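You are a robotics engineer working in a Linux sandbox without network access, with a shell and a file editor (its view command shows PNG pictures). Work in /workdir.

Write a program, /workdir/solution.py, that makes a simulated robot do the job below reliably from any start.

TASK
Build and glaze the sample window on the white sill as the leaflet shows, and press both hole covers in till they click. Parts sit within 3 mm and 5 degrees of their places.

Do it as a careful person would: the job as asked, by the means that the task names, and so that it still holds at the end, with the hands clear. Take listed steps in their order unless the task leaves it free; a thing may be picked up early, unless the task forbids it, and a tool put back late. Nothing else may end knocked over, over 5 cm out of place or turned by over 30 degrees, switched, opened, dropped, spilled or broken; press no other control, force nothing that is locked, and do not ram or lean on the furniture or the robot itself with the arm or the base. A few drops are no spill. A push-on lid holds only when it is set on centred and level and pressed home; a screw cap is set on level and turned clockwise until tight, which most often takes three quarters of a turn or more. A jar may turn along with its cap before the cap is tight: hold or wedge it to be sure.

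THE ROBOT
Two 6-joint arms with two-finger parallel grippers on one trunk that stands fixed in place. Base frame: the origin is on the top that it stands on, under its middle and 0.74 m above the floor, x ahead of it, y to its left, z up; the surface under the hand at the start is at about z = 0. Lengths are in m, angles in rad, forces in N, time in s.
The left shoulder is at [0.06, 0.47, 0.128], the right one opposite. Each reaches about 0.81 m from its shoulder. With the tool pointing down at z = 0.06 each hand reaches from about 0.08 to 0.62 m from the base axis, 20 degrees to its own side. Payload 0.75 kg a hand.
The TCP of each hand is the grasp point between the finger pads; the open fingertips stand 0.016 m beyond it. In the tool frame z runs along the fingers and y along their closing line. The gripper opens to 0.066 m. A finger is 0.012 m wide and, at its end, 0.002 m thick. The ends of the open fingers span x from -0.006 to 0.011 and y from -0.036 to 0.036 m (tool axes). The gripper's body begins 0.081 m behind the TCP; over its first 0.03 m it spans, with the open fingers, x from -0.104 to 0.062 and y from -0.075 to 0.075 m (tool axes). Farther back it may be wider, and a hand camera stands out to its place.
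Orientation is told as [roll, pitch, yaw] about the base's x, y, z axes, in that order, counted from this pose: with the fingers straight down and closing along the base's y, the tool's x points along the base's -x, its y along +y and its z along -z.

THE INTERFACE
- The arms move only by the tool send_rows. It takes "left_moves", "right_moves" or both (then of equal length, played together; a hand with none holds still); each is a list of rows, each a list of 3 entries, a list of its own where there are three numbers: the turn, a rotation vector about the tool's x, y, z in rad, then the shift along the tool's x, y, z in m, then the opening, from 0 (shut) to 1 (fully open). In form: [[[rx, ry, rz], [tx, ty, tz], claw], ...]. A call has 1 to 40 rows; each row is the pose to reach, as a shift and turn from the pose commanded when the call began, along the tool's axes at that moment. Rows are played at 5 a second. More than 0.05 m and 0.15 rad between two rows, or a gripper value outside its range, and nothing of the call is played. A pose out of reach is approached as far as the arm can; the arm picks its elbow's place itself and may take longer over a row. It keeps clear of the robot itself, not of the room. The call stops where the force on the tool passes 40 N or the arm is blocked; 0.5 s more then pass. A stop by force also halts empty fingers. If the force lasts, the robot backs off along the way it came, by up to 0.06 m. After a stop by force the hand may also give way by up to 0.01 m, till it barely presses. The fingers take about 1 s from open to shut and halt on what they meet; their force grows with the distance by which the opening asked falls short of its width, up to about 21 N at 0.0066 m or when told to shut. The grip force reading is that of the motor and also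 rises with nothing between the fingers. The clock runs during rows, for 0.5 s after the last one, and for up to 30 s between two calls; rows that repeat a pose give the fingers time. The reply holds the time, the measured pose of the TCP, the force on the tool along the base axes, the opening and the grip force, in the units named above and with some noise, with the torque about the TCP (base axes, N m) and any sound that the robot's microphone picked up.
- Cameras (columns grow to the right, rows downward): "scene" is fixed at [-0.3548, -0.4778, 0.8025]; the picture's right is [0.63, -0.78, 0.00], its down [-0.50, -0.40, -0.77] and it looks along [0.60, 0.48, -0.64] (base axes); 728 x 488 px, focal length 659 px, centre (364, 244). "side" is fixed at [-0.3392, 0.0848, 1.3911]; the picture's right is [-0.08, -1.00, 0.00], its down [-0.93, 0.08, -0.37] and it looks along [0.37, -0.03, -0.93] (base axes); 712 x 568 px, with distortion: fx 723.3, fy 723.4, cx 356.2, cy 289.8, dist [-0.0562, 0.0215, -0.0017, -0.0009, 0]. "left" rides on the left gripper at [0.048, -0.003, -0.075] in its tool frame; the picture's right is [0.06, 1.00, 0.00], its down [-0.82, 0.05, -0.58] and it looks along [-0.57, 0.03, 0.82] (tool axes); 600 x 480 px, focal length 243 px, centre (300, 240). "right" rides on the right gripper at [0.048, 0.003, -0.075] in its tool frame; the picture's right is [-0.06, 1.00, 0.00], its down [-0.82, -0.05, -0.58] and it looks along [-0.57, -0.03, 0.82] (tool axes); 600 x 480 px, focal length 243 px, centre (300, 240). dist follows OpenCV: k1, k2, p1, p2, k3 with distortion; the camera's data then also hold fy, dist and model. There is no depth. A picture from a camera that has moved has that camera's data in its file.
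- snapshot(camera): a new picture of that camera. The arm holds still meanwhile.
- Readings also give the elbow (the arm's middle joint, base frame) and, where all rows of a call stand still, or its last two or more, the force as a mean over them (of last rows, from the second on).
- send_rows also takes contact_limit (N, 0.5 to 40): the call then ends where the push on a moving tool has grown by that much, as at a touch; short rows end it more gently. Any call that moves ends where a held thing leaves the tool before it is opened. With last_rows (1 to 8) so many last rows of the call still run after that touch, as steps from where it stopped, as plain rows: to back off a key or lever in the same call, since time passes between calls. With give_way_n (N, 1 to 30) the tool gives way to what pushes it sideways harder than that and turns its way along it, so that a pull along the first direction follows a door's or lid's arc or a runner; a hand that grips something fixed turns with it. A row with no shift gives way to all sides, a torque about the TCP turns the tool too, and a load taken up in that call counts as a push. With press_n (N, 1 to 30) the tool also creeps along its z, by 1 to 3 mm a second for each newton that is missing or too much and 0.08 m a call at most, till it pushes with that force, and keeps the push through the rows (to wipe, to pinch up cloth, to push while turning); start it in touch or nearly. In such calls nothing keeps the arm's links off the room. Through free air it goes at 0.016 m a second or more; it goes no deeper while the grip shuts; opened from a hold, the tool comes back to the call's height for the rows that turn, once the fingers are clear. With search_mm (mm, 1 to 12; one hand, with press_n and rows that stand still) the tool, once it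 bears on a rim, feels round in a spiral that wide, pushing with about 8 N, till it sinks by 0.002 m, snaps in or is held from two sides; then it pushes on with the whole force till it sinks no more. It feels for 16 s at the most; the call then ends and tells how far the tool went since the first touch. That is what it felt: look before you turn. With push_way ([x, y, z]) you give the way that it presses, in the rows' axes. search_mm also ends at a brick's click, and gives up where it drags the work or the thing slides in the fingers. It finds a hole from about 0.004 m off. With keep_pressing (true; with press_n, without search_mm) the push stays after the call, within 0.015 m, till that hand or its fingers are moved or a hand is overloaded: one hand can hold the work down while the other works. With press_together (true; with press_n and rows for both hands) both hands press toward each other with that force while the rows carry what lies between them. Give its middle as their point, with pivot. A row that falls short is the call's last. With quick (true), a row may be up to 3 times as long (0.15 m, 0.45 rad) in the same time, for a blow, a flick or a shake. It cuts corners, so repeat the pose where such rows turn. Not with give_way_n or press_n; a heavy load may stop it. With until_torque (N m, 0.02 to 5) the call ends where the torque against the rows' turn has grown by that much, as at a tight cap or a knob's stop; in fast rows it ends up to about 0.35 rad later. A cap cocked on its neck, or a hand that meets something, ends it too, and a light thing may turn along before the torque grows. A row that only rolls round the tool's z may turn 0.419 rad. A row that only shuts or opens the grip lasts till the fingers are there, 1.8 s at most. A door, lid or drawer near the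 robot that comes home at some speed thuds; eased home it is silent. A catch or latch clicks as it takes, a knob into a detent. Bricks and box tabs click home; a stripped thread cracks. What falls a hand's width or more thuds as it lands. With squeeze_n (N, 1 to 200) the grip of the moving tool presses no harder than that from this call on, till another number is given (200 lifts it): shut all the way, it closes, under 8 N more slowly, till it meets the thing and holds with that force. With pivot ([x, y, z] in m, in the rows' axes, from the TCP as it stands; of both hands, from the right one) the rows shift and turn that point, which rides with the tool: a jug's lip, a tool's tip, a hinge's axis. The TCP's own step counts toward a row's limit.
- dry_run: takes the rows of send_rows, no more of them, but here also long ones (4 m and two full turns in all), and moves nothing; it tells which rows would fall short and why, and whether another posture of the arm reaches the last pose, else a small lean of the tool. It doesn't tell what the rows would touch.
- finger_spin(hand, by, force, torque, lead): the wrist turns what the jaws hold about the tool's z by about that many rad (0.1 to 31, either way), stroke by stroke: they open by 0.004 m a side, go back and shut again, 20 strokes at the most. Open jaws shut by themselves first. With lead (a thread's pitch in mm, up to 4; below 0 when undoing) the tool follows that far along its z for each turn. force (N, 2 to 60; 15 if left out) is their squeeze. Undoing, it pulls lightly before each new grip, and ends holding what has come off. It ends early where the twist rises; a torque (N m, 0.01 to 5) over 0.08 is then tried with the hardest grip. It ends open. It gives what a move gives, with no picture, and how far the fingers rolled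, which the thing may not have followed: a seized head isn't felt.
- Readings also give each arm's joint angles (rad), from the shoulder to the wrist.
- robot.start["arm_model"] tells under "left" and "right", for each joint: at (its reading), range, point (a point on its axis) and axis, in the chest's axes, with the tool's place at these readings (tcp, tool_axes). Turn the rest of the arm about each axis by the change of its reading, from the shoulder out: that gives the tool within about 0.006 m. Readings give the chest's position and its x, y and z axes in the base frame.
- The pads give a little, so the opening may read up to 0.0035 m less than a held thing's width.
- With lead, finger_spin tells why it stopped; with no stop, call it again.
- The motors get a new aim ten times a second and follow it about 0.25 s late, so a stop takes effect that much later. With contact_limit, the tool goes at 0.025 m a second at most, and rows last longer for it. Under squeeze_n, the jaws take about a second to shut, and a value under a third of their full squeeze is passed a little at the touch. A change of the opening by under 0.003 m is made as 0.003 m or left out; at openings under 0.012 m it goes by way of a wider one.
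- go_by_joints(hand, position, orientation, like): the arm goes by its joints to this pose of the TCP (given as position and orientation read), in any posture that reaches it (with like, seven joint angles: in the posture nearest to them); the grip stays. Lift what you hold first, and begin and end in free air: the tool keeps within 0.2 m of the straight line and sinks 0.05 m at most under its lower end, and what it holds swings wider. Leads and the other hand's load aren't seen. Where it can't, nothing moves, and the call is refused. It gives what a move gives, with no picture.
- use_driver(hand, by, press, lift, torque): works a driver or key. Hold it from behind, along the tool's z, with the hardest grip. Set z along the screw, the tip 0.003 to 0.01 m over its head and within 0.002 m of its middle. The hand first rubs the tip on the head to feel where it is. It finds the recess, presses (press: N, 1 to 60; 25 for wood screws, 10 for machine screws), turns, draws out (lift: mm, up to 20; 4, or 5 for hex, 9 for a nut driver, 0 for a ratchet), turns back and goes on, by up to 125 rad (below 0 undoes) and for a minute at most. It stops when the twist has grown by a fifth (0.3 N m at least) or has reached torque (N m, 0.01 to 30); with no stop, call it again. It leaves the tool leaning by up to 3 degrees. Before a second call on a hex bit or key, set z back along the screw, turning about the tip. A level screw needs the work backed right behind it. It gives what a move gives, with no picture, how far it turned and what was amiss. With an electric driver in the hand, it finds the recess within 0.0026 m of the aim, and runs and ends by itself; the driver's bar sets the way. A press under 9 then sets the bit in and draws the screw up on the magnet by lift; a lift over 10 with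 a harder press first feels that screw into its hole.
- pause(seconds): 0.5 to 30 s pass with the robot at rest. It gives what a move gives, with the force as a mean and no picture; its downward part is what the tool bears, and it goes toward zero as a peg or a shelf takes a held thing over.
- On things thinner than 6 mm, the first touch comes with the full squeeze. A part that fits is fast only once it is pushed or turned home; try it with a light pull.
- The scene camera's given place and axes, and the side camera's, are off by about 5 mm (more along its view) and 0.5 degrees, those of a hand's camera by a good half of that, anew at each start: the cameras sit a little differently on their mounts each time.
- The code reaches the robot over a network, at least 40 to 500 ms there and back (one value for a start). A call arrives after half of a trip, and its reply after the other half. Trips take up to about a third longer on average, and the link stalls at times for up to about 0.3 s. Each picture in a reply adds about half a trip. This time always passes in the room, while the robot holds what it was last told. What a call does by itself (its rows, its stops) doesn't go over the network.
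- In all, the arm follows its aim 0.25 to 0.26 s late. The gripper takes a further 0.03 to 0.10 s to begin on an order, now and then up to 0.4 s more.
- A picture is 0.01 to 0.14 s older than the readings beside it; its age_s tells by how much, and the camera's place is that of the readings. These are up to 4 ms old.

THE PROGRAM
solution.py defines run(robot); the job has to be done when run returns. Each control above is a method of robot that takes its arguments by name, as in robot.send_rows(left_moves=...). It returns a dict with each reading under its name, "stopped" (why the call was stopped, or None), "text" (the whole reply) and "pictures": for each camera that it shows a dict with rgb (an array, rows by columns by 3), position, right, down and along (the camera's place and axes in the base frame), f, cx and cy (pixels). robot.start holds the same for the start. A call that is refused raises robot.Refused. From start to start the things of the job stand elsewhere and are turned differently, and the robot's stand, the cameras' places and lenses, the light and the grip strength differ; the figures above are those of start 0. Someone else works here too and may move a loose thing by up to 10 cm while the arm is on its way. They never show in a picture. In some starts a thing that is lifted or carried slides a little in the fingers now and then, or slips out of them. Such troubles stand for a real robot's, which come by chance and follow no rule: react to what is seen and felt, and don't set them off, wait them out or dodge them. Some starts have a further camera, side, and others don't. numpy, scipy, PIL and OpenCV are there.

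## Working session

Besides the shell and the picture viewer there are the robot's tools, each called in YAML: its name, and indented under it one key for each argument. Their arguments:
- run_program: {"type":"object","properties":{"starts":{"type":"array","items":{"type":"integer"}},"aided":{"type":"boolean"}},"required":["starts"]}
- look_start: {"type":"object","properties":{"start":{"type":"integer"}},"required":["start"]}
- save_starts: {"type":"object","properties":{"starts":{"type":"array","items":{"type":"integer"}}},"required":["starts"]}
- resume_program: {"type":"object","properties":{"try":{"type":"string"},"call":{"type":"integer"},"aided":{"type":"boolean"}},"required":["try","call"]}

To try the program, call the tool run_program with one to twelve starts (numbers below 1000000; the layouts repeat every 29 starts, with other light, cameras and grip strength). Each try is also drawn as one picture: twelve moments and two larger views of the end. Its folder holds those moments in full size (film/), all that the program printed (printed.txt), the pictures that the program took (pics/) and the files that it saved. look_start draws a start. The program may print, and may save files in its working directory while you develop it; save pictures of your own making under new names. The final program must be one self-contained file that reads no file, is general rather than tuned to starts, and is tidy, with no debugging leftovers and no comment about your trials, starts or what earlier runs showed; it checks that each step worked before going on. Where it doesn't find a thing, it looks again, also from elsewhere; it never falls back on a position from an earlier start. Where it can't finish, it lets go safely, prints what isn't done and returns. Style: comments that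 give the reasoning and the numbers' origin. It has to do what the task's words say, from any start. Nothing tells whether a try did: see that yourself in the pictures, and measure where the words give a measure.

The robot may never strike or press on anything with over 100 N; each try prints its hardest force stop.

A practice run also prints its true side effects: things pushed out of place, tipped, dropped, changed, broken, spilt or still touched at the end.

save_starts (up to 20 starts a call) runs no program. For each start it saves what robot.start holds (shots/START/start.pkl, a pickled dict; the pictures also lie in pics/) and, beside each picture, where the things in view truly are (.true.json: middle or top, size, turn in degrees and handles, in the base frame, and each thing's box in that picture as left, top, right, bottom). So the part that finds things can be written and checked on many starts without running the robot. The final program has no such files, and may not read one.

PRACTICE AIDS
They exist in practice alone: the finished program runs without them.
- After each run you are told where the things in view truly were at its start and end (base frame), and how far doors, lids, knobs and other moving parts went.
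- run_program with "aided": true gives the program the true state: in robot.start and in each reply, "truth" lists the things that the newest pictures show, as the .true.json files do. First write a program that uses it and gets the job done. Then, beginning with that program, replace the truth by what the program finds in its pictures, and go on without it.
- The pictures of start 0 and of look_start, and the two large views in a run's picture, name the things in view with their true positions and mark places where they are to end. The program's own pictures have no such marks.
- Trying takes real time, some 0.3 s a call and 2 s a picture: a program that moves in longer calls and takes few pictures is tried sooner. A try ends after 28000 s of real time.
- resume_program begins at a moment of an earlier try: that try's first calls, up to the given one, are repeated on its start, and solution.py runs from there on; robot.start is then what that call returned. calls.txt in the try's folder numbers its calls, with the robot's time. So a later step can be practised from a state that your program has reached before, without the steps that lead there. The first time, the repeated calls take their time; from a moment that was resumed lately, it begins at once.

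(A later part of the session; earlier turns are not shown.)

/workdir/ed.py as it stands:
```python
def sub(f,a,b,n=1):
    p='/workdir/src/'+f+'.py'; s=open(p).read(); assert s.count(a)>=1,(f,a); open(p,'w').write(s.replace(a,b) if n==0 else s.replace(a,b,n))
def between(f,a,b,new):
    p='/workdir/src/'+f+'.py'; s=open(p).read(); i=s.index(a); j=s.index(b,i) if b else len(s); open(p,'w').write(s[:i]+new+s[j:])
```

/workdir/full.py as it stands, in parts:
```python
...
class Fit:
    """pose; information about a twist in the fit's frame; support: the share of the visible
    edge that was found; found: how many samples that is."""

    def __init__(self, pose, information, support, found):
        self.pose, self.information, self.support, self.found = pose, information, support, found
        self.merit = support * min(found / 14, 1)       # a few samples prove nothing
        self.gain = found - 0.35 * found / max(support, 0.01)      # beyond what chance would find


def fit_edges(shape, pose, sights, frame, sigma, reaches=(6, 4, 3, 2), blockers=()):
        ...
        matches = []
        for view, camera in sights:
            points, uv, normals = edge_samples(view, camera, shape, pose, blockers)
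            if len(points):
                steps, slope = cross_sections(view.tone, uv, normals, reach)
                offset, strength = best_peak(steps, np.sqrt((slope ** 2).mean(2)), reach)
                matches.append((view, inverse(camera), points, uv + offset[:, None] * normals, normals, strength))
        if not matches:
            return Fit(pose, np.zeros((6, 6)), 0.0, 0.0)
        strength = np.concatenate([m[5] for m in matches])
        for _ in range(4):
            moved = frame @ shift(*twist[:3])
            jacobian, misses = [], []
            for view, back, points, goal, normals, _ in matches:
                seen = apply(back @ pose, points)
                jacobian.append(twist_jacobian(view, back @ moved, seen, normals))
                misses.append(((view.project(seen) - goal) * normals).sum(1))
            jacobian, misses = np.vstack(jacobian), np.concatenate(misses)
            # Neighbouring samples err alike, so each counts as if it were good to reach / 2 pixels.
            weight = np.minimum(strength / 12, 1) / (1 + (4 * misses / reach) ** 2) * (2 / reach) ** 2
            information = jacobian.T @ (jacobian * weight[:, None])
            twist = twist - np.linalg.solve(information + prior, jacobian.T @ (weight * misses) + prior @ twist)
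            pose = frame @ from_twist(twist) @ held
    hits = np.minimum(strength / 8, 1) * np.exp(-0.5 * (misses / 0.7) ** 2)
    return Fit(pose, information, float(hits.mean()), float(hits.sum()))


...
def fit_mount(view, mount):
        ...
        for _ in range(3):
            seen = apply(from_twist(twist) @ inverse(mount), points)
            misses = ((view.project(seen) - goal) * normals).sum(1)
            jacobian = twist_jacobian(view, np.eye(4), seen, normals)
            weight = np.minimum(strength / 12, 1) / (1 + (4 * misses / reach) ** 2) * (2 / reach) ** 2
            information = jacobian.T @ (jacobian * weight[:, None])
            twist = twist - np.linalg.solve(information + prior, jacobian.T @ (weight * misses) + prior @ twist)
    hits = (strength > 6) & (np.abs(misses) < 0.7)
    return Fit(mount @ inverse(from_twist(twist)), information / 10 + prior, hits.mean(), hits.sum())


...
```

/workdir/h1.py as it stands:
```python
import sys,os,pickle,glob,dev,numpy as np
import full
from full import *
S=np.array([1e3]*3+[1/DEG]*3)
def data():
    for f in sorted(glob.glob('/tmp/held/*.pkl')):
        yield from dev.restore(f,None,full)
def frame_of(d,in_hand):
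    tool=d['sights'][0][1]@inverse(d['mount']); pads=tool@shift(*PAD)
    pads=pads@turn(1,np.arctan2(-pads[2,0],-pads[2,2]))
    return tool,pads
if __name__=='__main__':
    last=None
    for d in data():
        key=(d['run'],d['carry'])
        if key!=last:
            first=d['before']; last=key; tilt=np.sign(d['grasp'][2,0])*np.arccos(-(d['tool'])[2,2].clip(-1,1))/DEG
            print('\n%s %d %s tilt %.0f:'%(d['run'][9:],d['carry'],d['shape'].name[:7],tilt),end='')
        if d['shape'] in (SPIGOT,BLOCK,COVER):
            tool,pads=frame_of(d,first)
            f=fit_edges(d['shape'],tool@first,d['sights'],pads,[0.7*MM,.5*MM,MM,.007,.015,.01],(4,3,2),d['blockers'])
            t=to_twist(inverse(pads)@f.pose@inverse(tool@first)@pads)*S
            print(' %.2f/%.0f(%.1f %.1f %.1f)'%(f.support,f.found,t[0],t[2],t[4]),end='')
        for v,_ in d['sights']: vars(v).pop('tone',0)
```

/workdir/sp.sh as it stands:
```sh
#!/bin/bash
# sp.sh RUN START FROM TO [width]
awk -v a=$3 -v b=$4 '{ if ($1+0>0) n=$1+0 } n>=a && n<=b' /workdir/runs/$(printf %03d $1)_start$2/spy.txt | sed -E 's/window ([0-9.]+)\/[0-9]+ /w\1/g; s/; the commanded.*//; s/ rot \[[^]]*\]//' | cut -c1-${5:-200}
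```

resume_program:
  try: "028_start5"
  call: 125

```text
start 5: the program ran to its end; ended at 590 s after 292 calls; force stops 0; side effects: sw block1 is still touched; picture: runs/029_start5/film.png
truly, at the start (base frame, m): frame spigot middle [0.28, -0.116, 0.023], turned -44.0 degrees; white window stile middle [0.301, -0.341, 0.052], turned -5.0 degrees; frame spigot middle [0.125, -0.221, 0.023], turned -159.0 degrees; white window mullion middle [0.125, -0.321, 0.052], turned -80.0 degrees; frame spigot middle [0.425, -0.079, 0.023], turned -130.0 degrees; white window stile middle [0.429, -0.366, 0.052], turned 23.0 degrees; blue setting block middle [0.055, 0.283, 0.009], turned 139.0 degrees; blue setting block middle [0.549, 0.275, 0.009], turned -95.0 degrees; blue setting block middle [0.429, 0.108, 0.009], turned -31.0 degrees; blue setting block middle [0.268, -0.012, 0.009], turned -41.0 degrees; green tinted pane middle [0.371, 0.315, 0.055], turned -90.0 degrees; blue tinted pane middle [0.431, 0.315, 0.055], turned -90.0 degrees; white head rail middle [0.197, 0.046, 0.019], turned -87.0 degrees; black hole cover middle [0.539, -0.327, 0.008], turned -151.0 degrees; black hole cover middle [0.361, -0.334, 0.008], turned -104.0 degrees; leaflet middle [0.617, -0.012, 0.133], turned -91.0 degrees
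truly, at the end (base frame, m): frame spigot middle [0.341, -0.03, 0.043], turned 90.0 degrees; white window stile middle [0.301, -0.341, 0.052], turned -5.0 degrees; frame spigot middle [0.341, -0.208, 0.043], turned -90.0 degrees; white window mullion middle [0.125, -0.321, 0.052], turned -80.0 degrees; frame spigot middle [0.341, 0.148, 0.043], turned 90.0 degrees; white window stile middle [0.429, -0.366, 0.052], turned 23.0 degrees; blue setting block middle [0.344, 0.095, 0.067], turned -90.0 degrees; blue setting block middle [0.549, 0.275, 0.009], turned -95.0 degrees; blue setting block middle [0.429, 0.108, 0.009], turned -31.0 degrees; blue setting block middle [0.268, -0.012, 0.009], turned -41.0 degrees; green tinted pane middle [0.371, 0.315, 0.055], turned -90.0 degrees; blue tinted pane middle [0.431, 0.315, 0.055], turned -90.0 degrees; white head rail middle [0.197, 0.046, 0.019], turned -87.0 degrees; black hole cover middle [0.539, -0.327, 0.008], turned -151.0 degrees; black hole cover middle [0.361, -0.334, 0.008], turned -104.0 degrees; leaflet middle [0.617, -0.012, 0.133], turned -91.0 degrees
r0.0: from 0.1,-0.2 to -0.1,-0.7 depth 4.5 sw -0 F14 | r0.7: from 0.4,-0.0 to 0.0,0.3 depth 4.6 sw -0 F-3 | r1.3: from -0.9,0.6 to 0.9,-1.0 depth 4.6 sw 4 F1 total 8
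r0.0: from -0.6,-1.4 to -0.0,-0.9 depth 4.8 sw -0 F10 | r0.7: from -1.1,-1.3 to -0.1,0.1 depth 4.9 sw -0 F-2 | r1.3: from -0.2,-1.5 to -0.2,-0.5 depth 4.7 sw -0 F0 total 8
r0.0: from 1.4,0.4 to 0.6,-1.0 depth 4.7 sw -0 F13 | r0.7: from 1.2,-0.1 to 0.7,-0.1 depth 5.1 sw -0 F-1 | r1.3: from 2.0,1.2 to 0.6,-0.1 depth 4.4 sw -0 F0 total 8
r0.0: from 0.6,-1.0 to 0.9,-1.2 depth 0.8 sw 0 F18 | r0.7: from 0.2,-1.7 to -0.1,-0.5 depth 4.5 sw -0 F-2 | r1.3: from 0.1,-1.8 to 0.5,-0.8 depth 5.0 sw -0 F-1 total 8
r0.0: from 0.1,1.5 to 0.3,0.3 depth 4.9 sw -0 F11 | r0.7: from 0.5,1.6 to 2.5,0.5 depth 0.3 sw -1 F2 | r1.3: from 0.3,1.5 to 2.5,0.5 depth 0.4 sw -1 F1 total 5
r0.0: from -0.2,-0.5 to -0.1,-0.8 depth 4.5 sw -0 F12 | r0.7: from -1.9,-0.3 to 0.0,-0.3 depth 4.8 sw -0 F-1 | r1.3: from -1.4,-0.5 to -0.2,-0.1 depth 4.6 sw -0 F-3 total 5
r0.0: from 1.9,-0.7 to 2.0,-0.6 depth 2.0 sw -1 F11 | r0.7: from 2.7,-1.5 to 2.5,-0.3 depth 2.5 sw -0 F-1 | r1.3: from 1.2,0.2 to 2.9,-0.4 depth 2.6 sw -0 F3 total 2
r0.0: from -2.1,0.5 to -1.9,0.5 depth 0.8 sw -0 F13 | r0.7: from -0.7,2.1 to -0.2,0.5 depth 4.0 sw -0 F-2 | r1.3: from -1.8,1.0 to -0.2,0.5 depth 3.5 sw -0 F-2 total 2
r0.0: from 1.8,-1.0 to 3.4,-0.7 depth 2.4 sw -11 F7 | r0.7: from 2.6,-2.1 to 1.2,-1.2 depth 1.0 sw 0 F5 | r1.3: from 1.5,-2.5 to 0.9,-1.4 depth 0.8 sw -0 F3 total -8
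r0.0: from 0.3,2.2 to 0.4,1.9 depth -0.4 sw -0 F18 | r0.7: from 0.5,2.7 to -0.4,-0.2 depth 3.2 sw -1 F-2 | r1.3: from -0.8,2.0 to 1.0,2.1 depth -0.7 sw -0 F1 total -8
r0.0: from -2.3,0.2 to -2.1,-0.8 depth -0.6 sw -0 F18 | r0.7: from -1.9,0.2 to -2.0,-1.5 depth -0.7 sw -0 F5 | r1.3: from -2.1,-0.3 to -2.2,-1.2 depth -0.4 sw -0 F2 total -8
r0.0: from 3.5,-0.4 to 3.1,-1.5 depth 0.1 sw -2 F16 | r0.7: from 1.9,-0.8 to 3.7,-1.4 depth -0.2 sw -0 F5 | r1.3: from 2.4,0.0 to 3.5,-1.7 depth -0.2 sw -0 F3 total -9
```

```bash
cd /workdir; for s in 2 14 13; do echo "== $s"; grep -n TROUBLE runs/028_start$s/spy.txt | cut -c1-100; done; echo; grep -B9 -A6 "green pane does not sit" runs/028_start2/spy.txt | sed -E 's/window ([0-9.]+)\/[0-9]+ /w\1/g; s/ rot \[[^]]*\]//' | cut -c1-220; echo;  grep -B9 -A6 "cover does not sit" runs/028_start14/spy.txt | sed -E 's/window ([0-9.]+)\/[0-9]+ /w\1/g; s/ rot \[[^]]*\]//' | cut -c1-220; for s in 2 14 13; do grep -B3 -A6 "not where it was" runs/028_start$s/spy.txt | cut -c1-160 | grep -v " to \["; done
```

```text
== 2
100:126 TROUBLE the setting block is not where it was
301:339 TROUBLE the green pane does not sit right
== 14
119:145 TROUBLE the setting block is not where it was
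395:464 TROUBLE the left hole cover does not sit right
== 13
427:497 TROUBLE the hole cover is not where it was

  326 l dz -11.4 miss [0.2 -1.7 -0.4] Fz 3  
  328 held w0.86[-0.3 0.5 -0.2] w0.66[0.2 -2.0 -1.2] green  0.84/284 [1.6 -0.2 -0.1 0.4 -0.5 0.0] slid [1.6 -0.1 -0.5] AT [-0.4 -1.6 93.9 -0.4 0.4 -0.1] TRUE [ 3 -1 93] t0
  329 l dz -77.9 miss [-0.1 -0.2 0.3] Fz 3  
  331 held w0.78[-0.3 -0.0 0.2] w0.74[0.6 -1.8 -1.2] green  0.74/235 [-1.2 0.1 0.0 -0.1 0.2 0.1] slid [-1.2 -0.0 0.2] AT [0.4 -0.9 16.0 0.1 -0.4 0.1] TRUE [ 2 -1 15] t1
  332 l dz -18.0 miss [0.7 -1.9 2.3] Fz 12  
  334 held w0.79[-0.3 0.4 0.6] w0.81[0.5 -1.9 -1.3] green  0.71/204 [0.5 0.0 1.0 0.0 -0.8 0.1] slid [0.1 0.4 0.5] AT [0.7 -1.6 -0.6 0.2 -0.0 -0.3] TRUE [ 2 -2  0] t0
  336 grip 18.7 -> 18.6 moved [-0.3 -1.0 1.6] 
  337 l dz 45.0 miss [-0.3 -1.4 2.6] Fz -6  
  339 seated w0.71[-0.4 -0.3 1.1] w0.61[-0.1 -2.0 -1.9] green  0.63/183 [0.1 0.2 0.5 -0.6 0.0 -0.0] 
339 TROUBLE the green pane does not sit right
339 PLAN green pane left from [286.  61. 101.] tilt 1/0 w 6 pad [0.0 0.0 62.0] cost 0.0 direct (0s, t=468)
  340 r to [ 342. -450.  292.]  
  341 l to [286.  55. 165.]  
  342 _loose green  0.75/148 [-0.3 1.0 0.5 -0.0 -0.0 0.0] 
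  343 l dz -16.9 miss [-0.1 0.8 0.7] Fz -0  
  344 l dz -14.7 miss [0.2 2.2 0.9] Fz 3  

  455 held w0.66[-0.3 -1.4 0.7] hole c 0.96/23 [-0.2 0.1 0.8 -0.0 0.1 0.0] slid [-0.5 0.7 0.1] AT [-1.8 2.3 33.0 -0.8 -0.2 -0.3] TRUE [-4  1 36] t0
  456 l dz -14.0 miss [1.1 1.2 -1.3] Fz 2  
  457 held w0.96[-0.5 0.0 0.3] hole c 0.97/23 [-0.0 0.1 0.3 -0.0 0.0 0.0] slid [-0.1 0.3 0.0] AT [1.4 -0.1 17.8 0.3 0.2 0.3] TRUE [-1  0 20] t1
  458 l dz -6.8 miss [-0.7 -0.4 1.2] Fz 3  
  459 l dz -14.2 miss [0.2 0.5 0.7] Fz 5  
  460 held w0.95[-0.4 0.2 0.4] hole c 0.96/23 [0.0 0.0 0.2 -0.0 0.0 0.0] slid [-0.0 0.2 0.0] AT [0.1 0.3 -1.6 0.5 0.2 -0.1] TRUE [-2  1  1] t0
  462 grip 32.5 -> 32.5 moved [0.3 1.0 -0.7] 
  463 l dz 41.8 miss [0.3 1.3 0.3] Fz -6  
  464 seated w0.92[-0.4 -0.1 -0.1] hole c 0.94/36 [-0.1 -0.4 -3.1 0.1 -0.0 -0.0] 
464 TROUBLE the left hole cover does not sit right
464 PLAN left hole cover left from [346. 194. 165.] tilt 0/0 w 21 pad [0.0 0.0 14.0] cost 1.0 direct (2s, t=614)
  465 l to [349. 195. 228.]  
  466 _loose hole c 0.97/16 [0.7 0.2 -0.2 -0.0 -0.0 -0.1] 
  467 l dz -22.4 miss [-0.2 -0.2 0.6] Fz 5  
  468 l dz -14.6 miss [-0.4 -0.0 -0.8] Fz 5  
  469 l dz -9.2 miss [0.4 -0.9 1.4] Fz 10  
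  126 _loose settin 0.00/0 [0.9 0.9 0.0 0.0 -0.0 -0.3] 
126 TROUBLE the setting block is not where it was
132 search 3 views 5s: setting [508 355  11] up1.0
132 fallen 0s same
132 PLAN setting block 1 left from [508. 355.  11.] tilt -0/-0 w 26 pad [0.0 5.5 13.0] cost 0.7 direct (1s, t=219)
  145 _loose settin 0.10/12 [0.3 1.4 0.0 0.0 -0.0 0.5] 
145 TROUBLE the setting block is not where it was
151 search 3 views 2s: setting [226 376   9] up1.0
151 fallen 0s same
173 PLAN setting block 1 left from [226. 376.   9.] tilt 8/8 w 26 pad [0.0 -5.5 13.0] cost 0.8 direct (6s, t=245)
  497 _loose hole c 0.03/1 [0.1 2.6 0.0 -0.0 -0.0 -0.0] 
497 TROUBLE the hole cover is not where it was
503 search 3 views 3s: hole co [ 181 -304    8] up1.0
503 fallen 0s same
579 PLAN right hole cover right from [ 181. -304.    8.] tilt 0/0 w 21 pad [0.0 0.0 14.0] cost 0.5 direct (16s, t=717)
```

```bash
cd /workdir; python -c "
import cv2,numpy as np
a=[cv2.imread('runs/028_start2/o%d.jpg'%n) for n in (338,339)]
cv2.imwrite('v/a.jpg',cv2.resize(np.hstack(a),None,fx=.7,fy=.7,interpolation=cv2.INTER_AREA))"; grep -h "seated.*\(green\|blue\)" runs/02[68]_*/spy.txt | sed -E 's/window ([0-9.]+)\/[0-9]+ \[[^]]*\]/w\1/g' | cut -c1-120
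```

```text
  370 seated w0.67 w0.72 green  0.64/166 [0.2 0.0 0.6 -0.3 -0.4 0.2] 
  402 seated w0.67 w0.78 blue p 0.76/142 [-0.1 0.0 0.0 0.1 0.1 0.1] 
  412 seated w0.66 w0.76 green  0.80/204 [0.0 -0.0 0.2 0.2 -0.5 -0.5] 
  476 seated w0.68 w0.74 blue p 0.80/202 [-0.5 0.0 0.2 -0.0 0.2 -0.3] 
  370 seated w0.70 w0.69 green  0.80/203 [0.0 0.0 0.1 0.2 0.1 0.3] 
  405 seated w0.76 w0.70 blue p 0.80/225 [0.8 0.0 0.2 0.0 -0.4 -0.1] 
  407 seated w0.72 w0.67 green  0.72/202 [-0.3 -0.0 0.2 -0.0 -0.7 0.3] 
  439 seated w0.67 w0.68 blue p 0.73/119 [0.2 0.0 -3.5 0.2 -0.0 0.1] 
  416 seated w0.67 w0.60 green  0.67/168 [0.2 -0.0 0.4 -0.1 0.5 0.0] 
  464 seated w0.62 w0.65 blue p 0.67/138 [0.4 -0.0 0.2 0.1 0.3 -0.2] 
  611 seated w0.73 w0.73 green  0.74/177 [-0.4 0.0 0.7 -0.0 0.2 -0.2] 
  666 seated w0.68 w0.71 blue p 0.68/160 [0.3 -0.0 0.3 0.1 0.0 0.1] 
  386 seated w0.71 w0.62 green  0.70/183 [0.0 -0.0 0.3 0.4 0.1 0.2] 
  434 seated w0.73 w0.66 blue p 0.77/212 [0.8 0.0 -0.1 0.1 -0.4 0.0] 
  334 seated w0.67 w0.70 green  0.82/240 [0.8 -0.0 0.5 0.3 -0.5 0.0] 
  367 seated w0.63 w0.79 blue p 0.77/119 [0.5 -0.0 -0.0 -0.0 -0.4 0.2] 
  360 seated w0.68 w0.64 green  0.69/206 [-0.5 -0.0 0.5 -0.1 0.1 0.0] 
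  395 seated w0.59 w0.65 blue p 0.61/123 [0.8 0.0 0.3 0.3 -0.5 0.3] 
  379 seated w0.68 w0.57 green  0.65/175 [-0.5 0.0 -0.1 0.1 1.3 0.2] 
  414 seated w0.64 w0.61 blue p 0.73/136 [0.6 -0.0 0.0 0.2 -0.4 0.2] 
  399 seated w0.54 w0.57 green  0.60/179 [0.6 0.0 0.2 0.2 0.3 -0.1] 
  434 seated w0.57 w0.62 blue p 0.72/160 [0.9 0.0 -0.1 0.0 -0.6 0.1] 
  339 seated w0.71 w0.61 green  0.63/183 [0.1 0.2 0.5 -0.6 0.0 -0.0] 
  371 seated w0.73 w0.67 green  0.64/148 [0.3 0.0 -3.0 -0.4 0.5 -0.1] 
  404 seated w0.69 w0.66 blue p 0.68/118 [0.5 0.0 -0.2 -0.0 0.1 -0.2] 
  492 seated w0.75 w0.76 green  0.67/174 [-0.3 -0.0 0.4 -0.3 -0.4 0.1] 
  579 seated w0.71 w0.80 blue p 0.70/190 [0.2 0.0 0.2 0.0 -0.1 0.2] 
```

View /workdir/v/a.jpg

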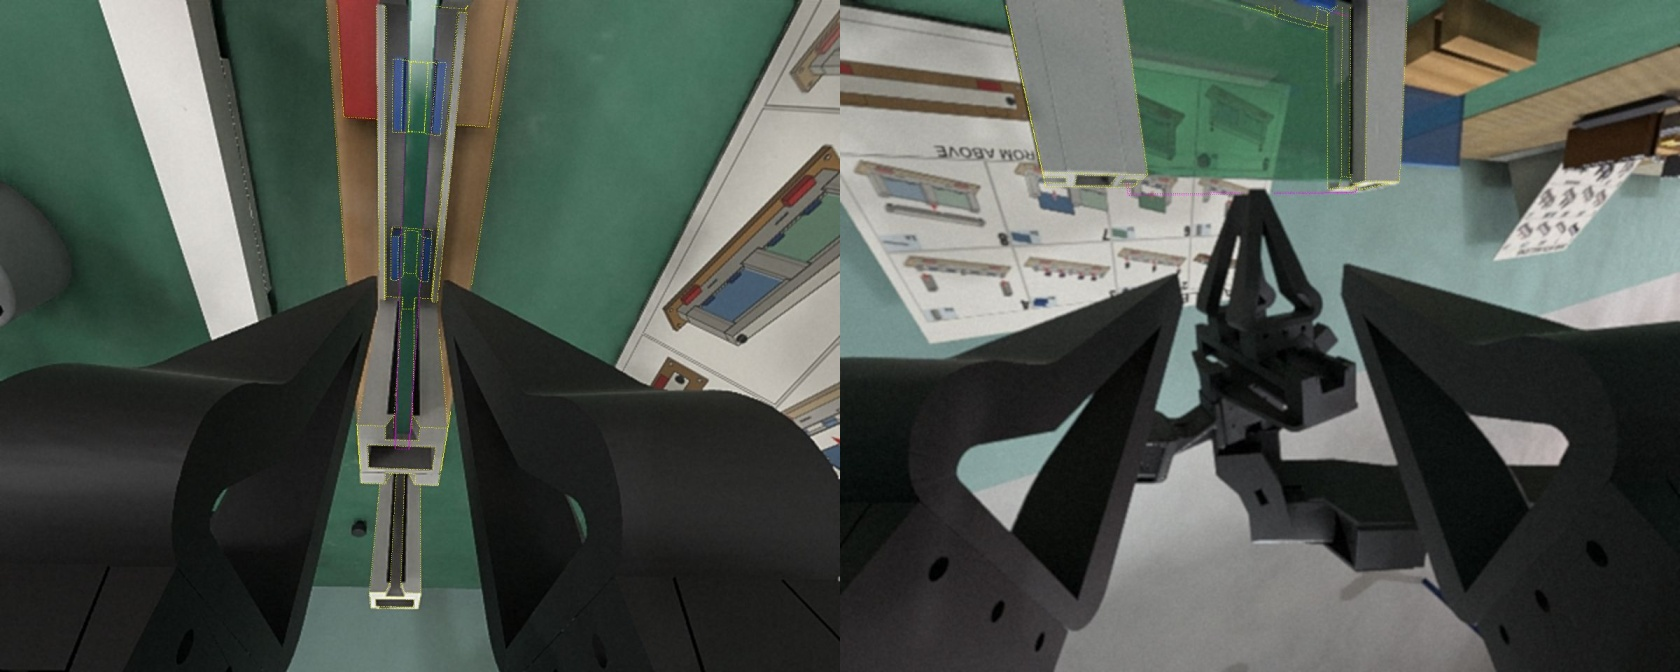

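```bash
cd /workdir; cat sv.py; echo ----; cat g1.py; echo ----; cat h3.py; ls /tmp/held | wc -l; ls /tmp/*.pkl 2>/dev/null | head
```

```text
# replay a run's survey and keep its views
import sys,dev; dev.build()
import full
from full import *
for run in sys.argv[1:]:
    robot=dev.Replay('/workdir/runs/'+run); job=Job(robot); s=job.survey
    def stop(): raise dev.End('ok')
    s.refit_leaflet=stop
    try: s.run()
    except (dev.End,Trouble) as e: print(run,e,len(s.views))
    del s.refit_leaflet
    dev.save(s,'/workdir/runs/%s/survey.pkl'%run,full)
----
# detection on saved surveys
import dev; dev.build()
import full,tr,sys,time,glob
from full import *
def compare(s,k,T=None):
    T=T or dev.truth(full,tr.things(k%29)); out=[]; bad=0; D=[]
    for t in s.parts:
        if t.pose is None: out.append(t.shape.name[:5]+' MISSING'); bad+=1; continue
        c=[p for sh,p in T if sh is t.shape]
        if not c: out.append(t.shape.name[:5]+' ?'); continue
        p=min(c,key=lambda p:norm(p[:2,3]-t.pose[:2,3])); d=(apply(t.pose,t.shape.middle)-apply(p,t.shape.middle))*1e3; per=360 if t.shape is STILE else 180
        y=0 if t.shape is COVER else ((yaw_of(t.pose)-yaw_of(p))/DEG+per/2)%per-per/2
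        w=norm(d)>8 or abs(y)>8; bad+=w; D.append(d)
        if w or norm(d)>4: out.append('%s %.0f,%.0f/%.0f%s'%(t.shape.name[:3],*d[:2],y,'!!' if w else ''))
    return bad,' '.join(out),'med',np.median(D,0).round(1)
if __name__=='__main__':
  tf=full.turned_fit
  def c(shape,pose,*a,**k):
    r=tf(shape,pose,*a,**k)
    if V: print('   ',shape.name,(apply(r.pose,shape.middle)[:2]*1e3).round(),'sup %.2f found %.0f gain %.0f'%(r.support,r.found,r.gain))
    return r
  full.turned_fit=c; V='-v' in sys.argv
  for f in [a for a in sys.argv[1:] if a!='-v']:
    k=int(f.split('start')[1]); o=dev.restore(f'runs/{f}/survey.pkl',None,full); room=o.room; room.things=room.things[:1]
    s=Survey(room); s.jig.pose=o.jig.pose; s.leaflet.pose=o.leaflet.pose; s.views=o.views; s.refit_leaflet(); t=time.time(); s.search(o.views)
    L=[t_ for t_ in tr.things(k%29) if t_['name']=='leaflet'][0]
    print(k,'%.0fs'%(time.time()-t),*compare(s,k),'leaf',((apply(s.leaflet.pose,[.0965,0,0])[:2]-L['centre'][:2])*1e3).round(),'tray',None if s.tray.pose is None else s.tray.pose[:2,3],flush=True)
----
from h1 import *
def run(d,thing,perturb=np.eye(4)):
    arm=types.SimpleNamespace(holding=thing,mount=d['mount'])
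    h=Hands(None,None,None); h.sights=lambda *a:[(types.SimpleNamespace(pose=np.eye(4),**{k:getattr(v,k) for k in('tone','pixels','project','blockers','focal')}),c) for v,c in d['sights']]; h.opaque=lambda *a:d['blockers']
    h.see_held(arm,None,d['watched'],d['headroom'])
if __name__=='__main__':
  last=None
  for d in data():
    key=(d['run'],d['carry'])
    if key!=last:
        last=key; t=Thing(d['shape']); t.in_hand=first=d['before']; t.grasp=d['grasp']; t.clearness=0.7
        if d['loose']:
            v,c,p,bl=d['loose']; t.clearness=resting_fit(d['shape'],p,[(v,c)],2*MM,(3,2),bl).merit
        line='%s %d %s c%.2f:'%(d['run'][9:],d['carry'],d['shape'].name[:7],t.clearness); big=False
    b=t.in_hand
    try: run(d,t)
    except Trouble: line+=' X'; big=True
    m=(to_twist(shift(*-PAD)@t.in_hand@inverse(first)@shift(*PAD))*S)[[0,2,4]]
    o=(to_twist(shift(*-PAD)@d['after']@inverse(first)@shift(*PAD))*S)[[0,2,4]]
    line+=' (%.0f %.0f %.0f|%.0f %.0f %.0f)'%(*m,*o)
    if np.abs(m-o).max()>2: print(line[-200:] if len(line)<200 else line[:25]+line[-100:])
    for v,_ in d['sights']: vars(v).pop('tone',0)
15
```

```bash
cd /workdir; export OMP_NUM_THREADS=1; ls runs/*/survey.pkl | cut -d/ -f2 | tr '\n' ' '; R=$(ls runs/*/survey.pkl | cut -d/ -f2); python - <<'E'
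from ed import *
sub('30_vision','''    """pose; information about a twist in the fit's frame; support: the share of the visible
    edge that was found; found: how many samples that is."""

    def __init__(self, pose, information, support, found):
        self.pose, self.information, self.support, self.found = pose, information, support, found
        self.merit = support * min(found / 14, 1)       # a few samples prove nothing
        self.gain = found - 0.35 * found / max(support, 0.01)      # beyond what chance would find
''','''    """pose; information about a twist in the fit's frame; hits: for each picture, how well each
    of the edges' samples was found there (0 to 1)."""

    def __init__(self, pose, information, hits):
        self.pose, self.information = pose, information
        counts, found = np.array([[len(some), some.sum()] for some in hits]).reshape(-1, 2).T
        # A near picture that shows a part end on must not outvote one that shows it from the side.
        votes = np.minimum(counts, 60)
        self.support = (votes * found / counts).sum() / max(votes.sum(), 1)
        self.found = found.sum()
        self.merit = self.support * min(self.found / 14, 1)     # a few samples prove nothing
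        self.gain = self.found - 0.35 * counts.sum()            # beyond what chance would find
''')
sub('30_vision','return Fit(pose, np.zeros((6, 6)), 0.0, 0.0)','return Fit(pose, np.zeros((6, 6)), [])')
sub('30_vision','return Fit(pose, information, float(hits.mean()), float(hits.sum()))','return Fit(pose, information, np.split(hits, np.cumsum([len(m[2]) for m in matches[:-1]], dtype=int)))')
sub('30_vision','information / 10 + prior, hits.mean(), hits.sum())','information / 10 + prior, [hits])')
E
grep -n "Fit(" src/*.py; set -- $R; n=$(( ($#+1)/2 )); (timeout 560 python g1.py ${@:1:$n} > /tmp/g1a.txt 2>&1 &) ; timeout 560 python g1.py ${@:$((n+1))} > /tmp/g1b.txt 2>&1; sleep 5; cat /tmp/g1a.txt /tmp/g1b.txt | sed 's/med.*leaf/leaf/; s/tray.*//' | cut -c1-170
```

```text
008_start0 008_start1 008_start12 008_start20 008_start27 008_start9 024_start3 src/30_vision.py:249:            return Fit(pose, np.zeros((6, 6)), [])
src/30_vision.py:265:    return Fit(pose, information, np.split(hits, np.cumsum([len(m[2]) for m in matches[:-1]], dtype=int)))
src/30_vision.py:304:    return Fit(mount @ inverse(from_twist(twist)), information / 10 + prior, [hits])
Traceback (most recent call last):
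  File "/workdir/g1.py", line 25, in <module>
    s=Survey(room); s.jig.pose=o.jig.pose; s.leaflet.pose=o.leaflet.pose; s.views=o.views; s.refit_leaflet(); t=time.time(); s.search(o.views)
                                                                                           ~~~~~~~~~~~~~~~^^
  File "/workdir/full.py", line 1568, in refit_leaflet
    fit = best_fit((fit_edges(LEAFLET, start, sights, start, [0.01, 0.01, MM, 0.003, 0.003, 0.05],
  File "/workdir/full.py", line 676, in best_fit
    return best_of(fits, lambda fit: fit.merit, enough)[0]
           ~~~~~~~^^^^^^^^^^^^^^^^^^^^^^^^^^^^^^^^^^^^^
  File "/workdir/full.py", line 94, in best_of
    for option in options:
                  ^^^^^^^
  File "/workdir/full.py", line 1568, in <genexpr>
    fit = best_fit((fit_edges(LEAFLET, start, sights, start, [0.01, 0.01, MM, 0.003, 0.003, 0.05],
                    ~~~~~~~~~^^^^^^^^^^^^^^^^^^^^^^^^^^^^^^^^^^^^^^^^^^^^^^^^^^^^^^^^^^^^^^^^^^^^^
  File "/workdir/full.py", line 650, in fit_edges
    points, uv, normals = edge_samples(view, camera, shape, pose, blockers)
                          ~~~~~~~~~~~~^^^^^^^^^^^^^^^^^^^^^^^^^^^^^^^^^^^^^
  File "/workdir/full.py", line 588, in edge_samples
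    keep = ~blocked(apply(pose, points), camera[:3, 3], [*blockers, *view.blockers])
                                                                     ^^^^^^^^^^^^^
AttributeError: 'View' object has no attribute 'blockers'
Traceback (most recent call last):
  File "/workdir/g1.py", line 25, in <module>
    s=Survey(room); s.jig.pose=o.jig.pose; s.leaflet.pose=o.leaflet.pose; s.views=o.views; s.refit_leaflet(); t=time.time(); s.search(o.views)
                                                                                           ~~~~~~~~~~~~~~~^^
  File "/workdir/full.py", line 1568, in refit_leaflet
    fit = best_fit((fit_edges(LEAFLET, start, sights, start, [0.01, 0.01, MM, 0.003, 0.003, 0.05],
  File "/workdir/full.py", line 676, in best_fit
    return best_of(fits, lambda fit: fit.merit, enough)[0]
           ~~~~~~~^^^^^^^^^^^^^^^^^^^^^^^^^^^^^^^^^^^^^
  File "/workdir/full.py", line 94, in best_of
    for option in options:
                  ^^^^^^^
  File "/workdir/full.py", line 1568, in <genexpr>
    fit = best_fit((fit_edges(LEAFLET, start, sights, start, [0.01, 0.01, MM, 0.003, 0.003, 0.05],
                    ~~~~~~~~~^^^^^^^^^^^^^^^^^^^^^^^^^^^^^^^^^^^^^^^^^^^^^^^^^^^^^^^^^^^^^^^^^^^^^
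  File "/workdir/full.py", line 650, in fit_edges
    points, uv, normals = edge_samples(view, camera, shape, pose, blockers)
                          ~~~~~~~~~~~~^^^^^^^^^^^^^^^^^^^^^^^^^^^^^^^^^^^^^
  File "/workdir/full.py", line 588, in edge_samples
    keep = ~blocked(apply(pose, points), camera[:3, 3], [*blockers, *view.blockers])
                                                                     ^^^^^^^^^^^^^
AttributeError: 'View' object has no attribute 'blockers'
```

```bash
cd /workdir; export OMP_NUM_THREADS=1; rm runs/*/survey.pkl; A="028_start0 028_start2 028_start5 028_start8"; B="028_start10 028_start13 028_start14 028_start15"; ( (timeout 250 python sv.py $A; timeout 300 python g1.py $A) > /tmp/g1a.txt 2>&1 &  (timeout 250 python sv.py $B; timeout 300 python g1.py $B) > /tmp/g1b.txt 2>&1; wait ); cat /tmp/g1a.txt /tmp/g1b.txt | sed 's/med.*leaf/leaf/; s/tray.*//' | cut -c1-170 | tail -20; for s in 0 2 5 8 10 13 14 15; do echo $s $(grep -m1 search runs/028_start$s/spy.txt | grep -o "[a-z ]*MISSING"); done
```

```text
  File "/workdir/sv.py", line 6, in <module>
    robot=dev.Replay('/workdir/runs/'+run); job=Job(robot); s=job.survey
                                                ^^^
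NameError: name 'Job' is not defined
Traceback (most recent call last):
  File "/workdir/g1.py", line 24, in <module>
    k=int(f.split('start')[1]); o=dev.restore(f'runs/{f}/survey.pkl',None,full); room=o.room; room.things=room.things[:1]
                                  ~~~~~~~~~~~^^^^^^^^^^^^^^^^^^^^^^^^^^^^^^^^^^
  File "/workdir/dev.py", line 77, in restore
    return U(open(path,'rb')).load()
             ~~~~^^^^^^^^^^^
FileNotFoundError: [Errno 2] No such file or directory: 'runs/028_start0/survey.pkl'
028_start10 ok 26
028_start13 ok 26
028_start14 ok 26
028_start15 ok 26
10 7s 0 spi -0,-5/-0 set 2,-3/-0 set 4,-2/0 sti 1,-5/-1 sti -1,-5/0 mul -2,-4/0 gre 4,-3/-0 blu 4,-3/-0 leaf [2. 3.] 
13 8s 0 spi 6,1/-0 spi 6,1/-0 spi 5,0/-2 sti 5,-0/0 sti 5,1/0 gre 3,3/0 hol 5,0/0 leaf [3. 2.] 
14 10s 1 spi -2,-4/1 spi 0,-4/1 set 5,-1/-1 set 6,-2/-0 set 5,-5/-0 set 4,-2/-0 sti -1,-4/1 sti -0,-4/0 gre 7,-3/-1 blu 7,-5/-1!! hea 4,-2/-1 hol 3,-5/0 leaf [ 3. -7.] 
15 9s 0 spi -2,4/-0 spi -2,4/2 set -5,4/1 set -3,3/1 set -4,3/-0 set -5,2/-0 sti -3,3/1 gre -4,3/0 blu -5,3/0 hol -3,3/0 hol -2,4/0 leaf [-4.  3.] 
0
2
5
8
10
13
14
15
```

```bash
cd /workdir; export OMP_NUM_THREADS=1; A="028_start0 028_start2 028_start5 028_start8"; (timeout 250 python sv.py $A; timeout 300 python g1.py $A) 2>&1 | sed 's/med.*leaf/leaf/; s/tray.*//' | awk '/ok/{next} {n=gsub(/MISSING/,"MISSING"); m=gsub(/!!/,"!!"); print $1,$2,$3,"missing",n,"wrong",m, substr($0,1,150)}'; ./sp.sh 28 5 125 153 150 | grep -v " to \["
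```

```text
0 7s 0 missing 0 wrong 0 0 7s 0  leaf [1. 0.] 
2 11s 6 missing 0 wrong 6 2 11s 6 spi 5,6/2!! spi 3,4/2 set -8,-3/0!! set -6,4/1 set -8,1/1!! set -7,4/1!! sti 2,6/1 mul 5,5/0 gre -9,4/1!! blu -9,5/1!! hol 4,4/0 leaf [-4.  7.
5 7s 0 missing 0 wrong 0 5 7s 0 set 3,-3/-1 hol -2,-3/0 leaf [-0. -2.] 
8 7s 0 missing 0 wrong 0 8 7s 0 set -4,3/1 mul -2,3/0 gre -3,2/0 blu -3,3/0 hol -1,4/0 leaf [-3.  3.] 
  125 seated w0.87[-0.1 0.2 -0.0] spigot 0.82/79 [-0.3 0.1 1.3 -0.1 -0.2 0.1] 
  truth [0.341, -0.208, 0.043] yaw -90.0 tilt 0 [0.02, 0.066]
153 PLAN setting block 1 left from [ 57. 283.  10.] tilt 8/8 w 26 pad [0.0 5.5 13.0] cost 0.8 direct (5s, t=199)
```

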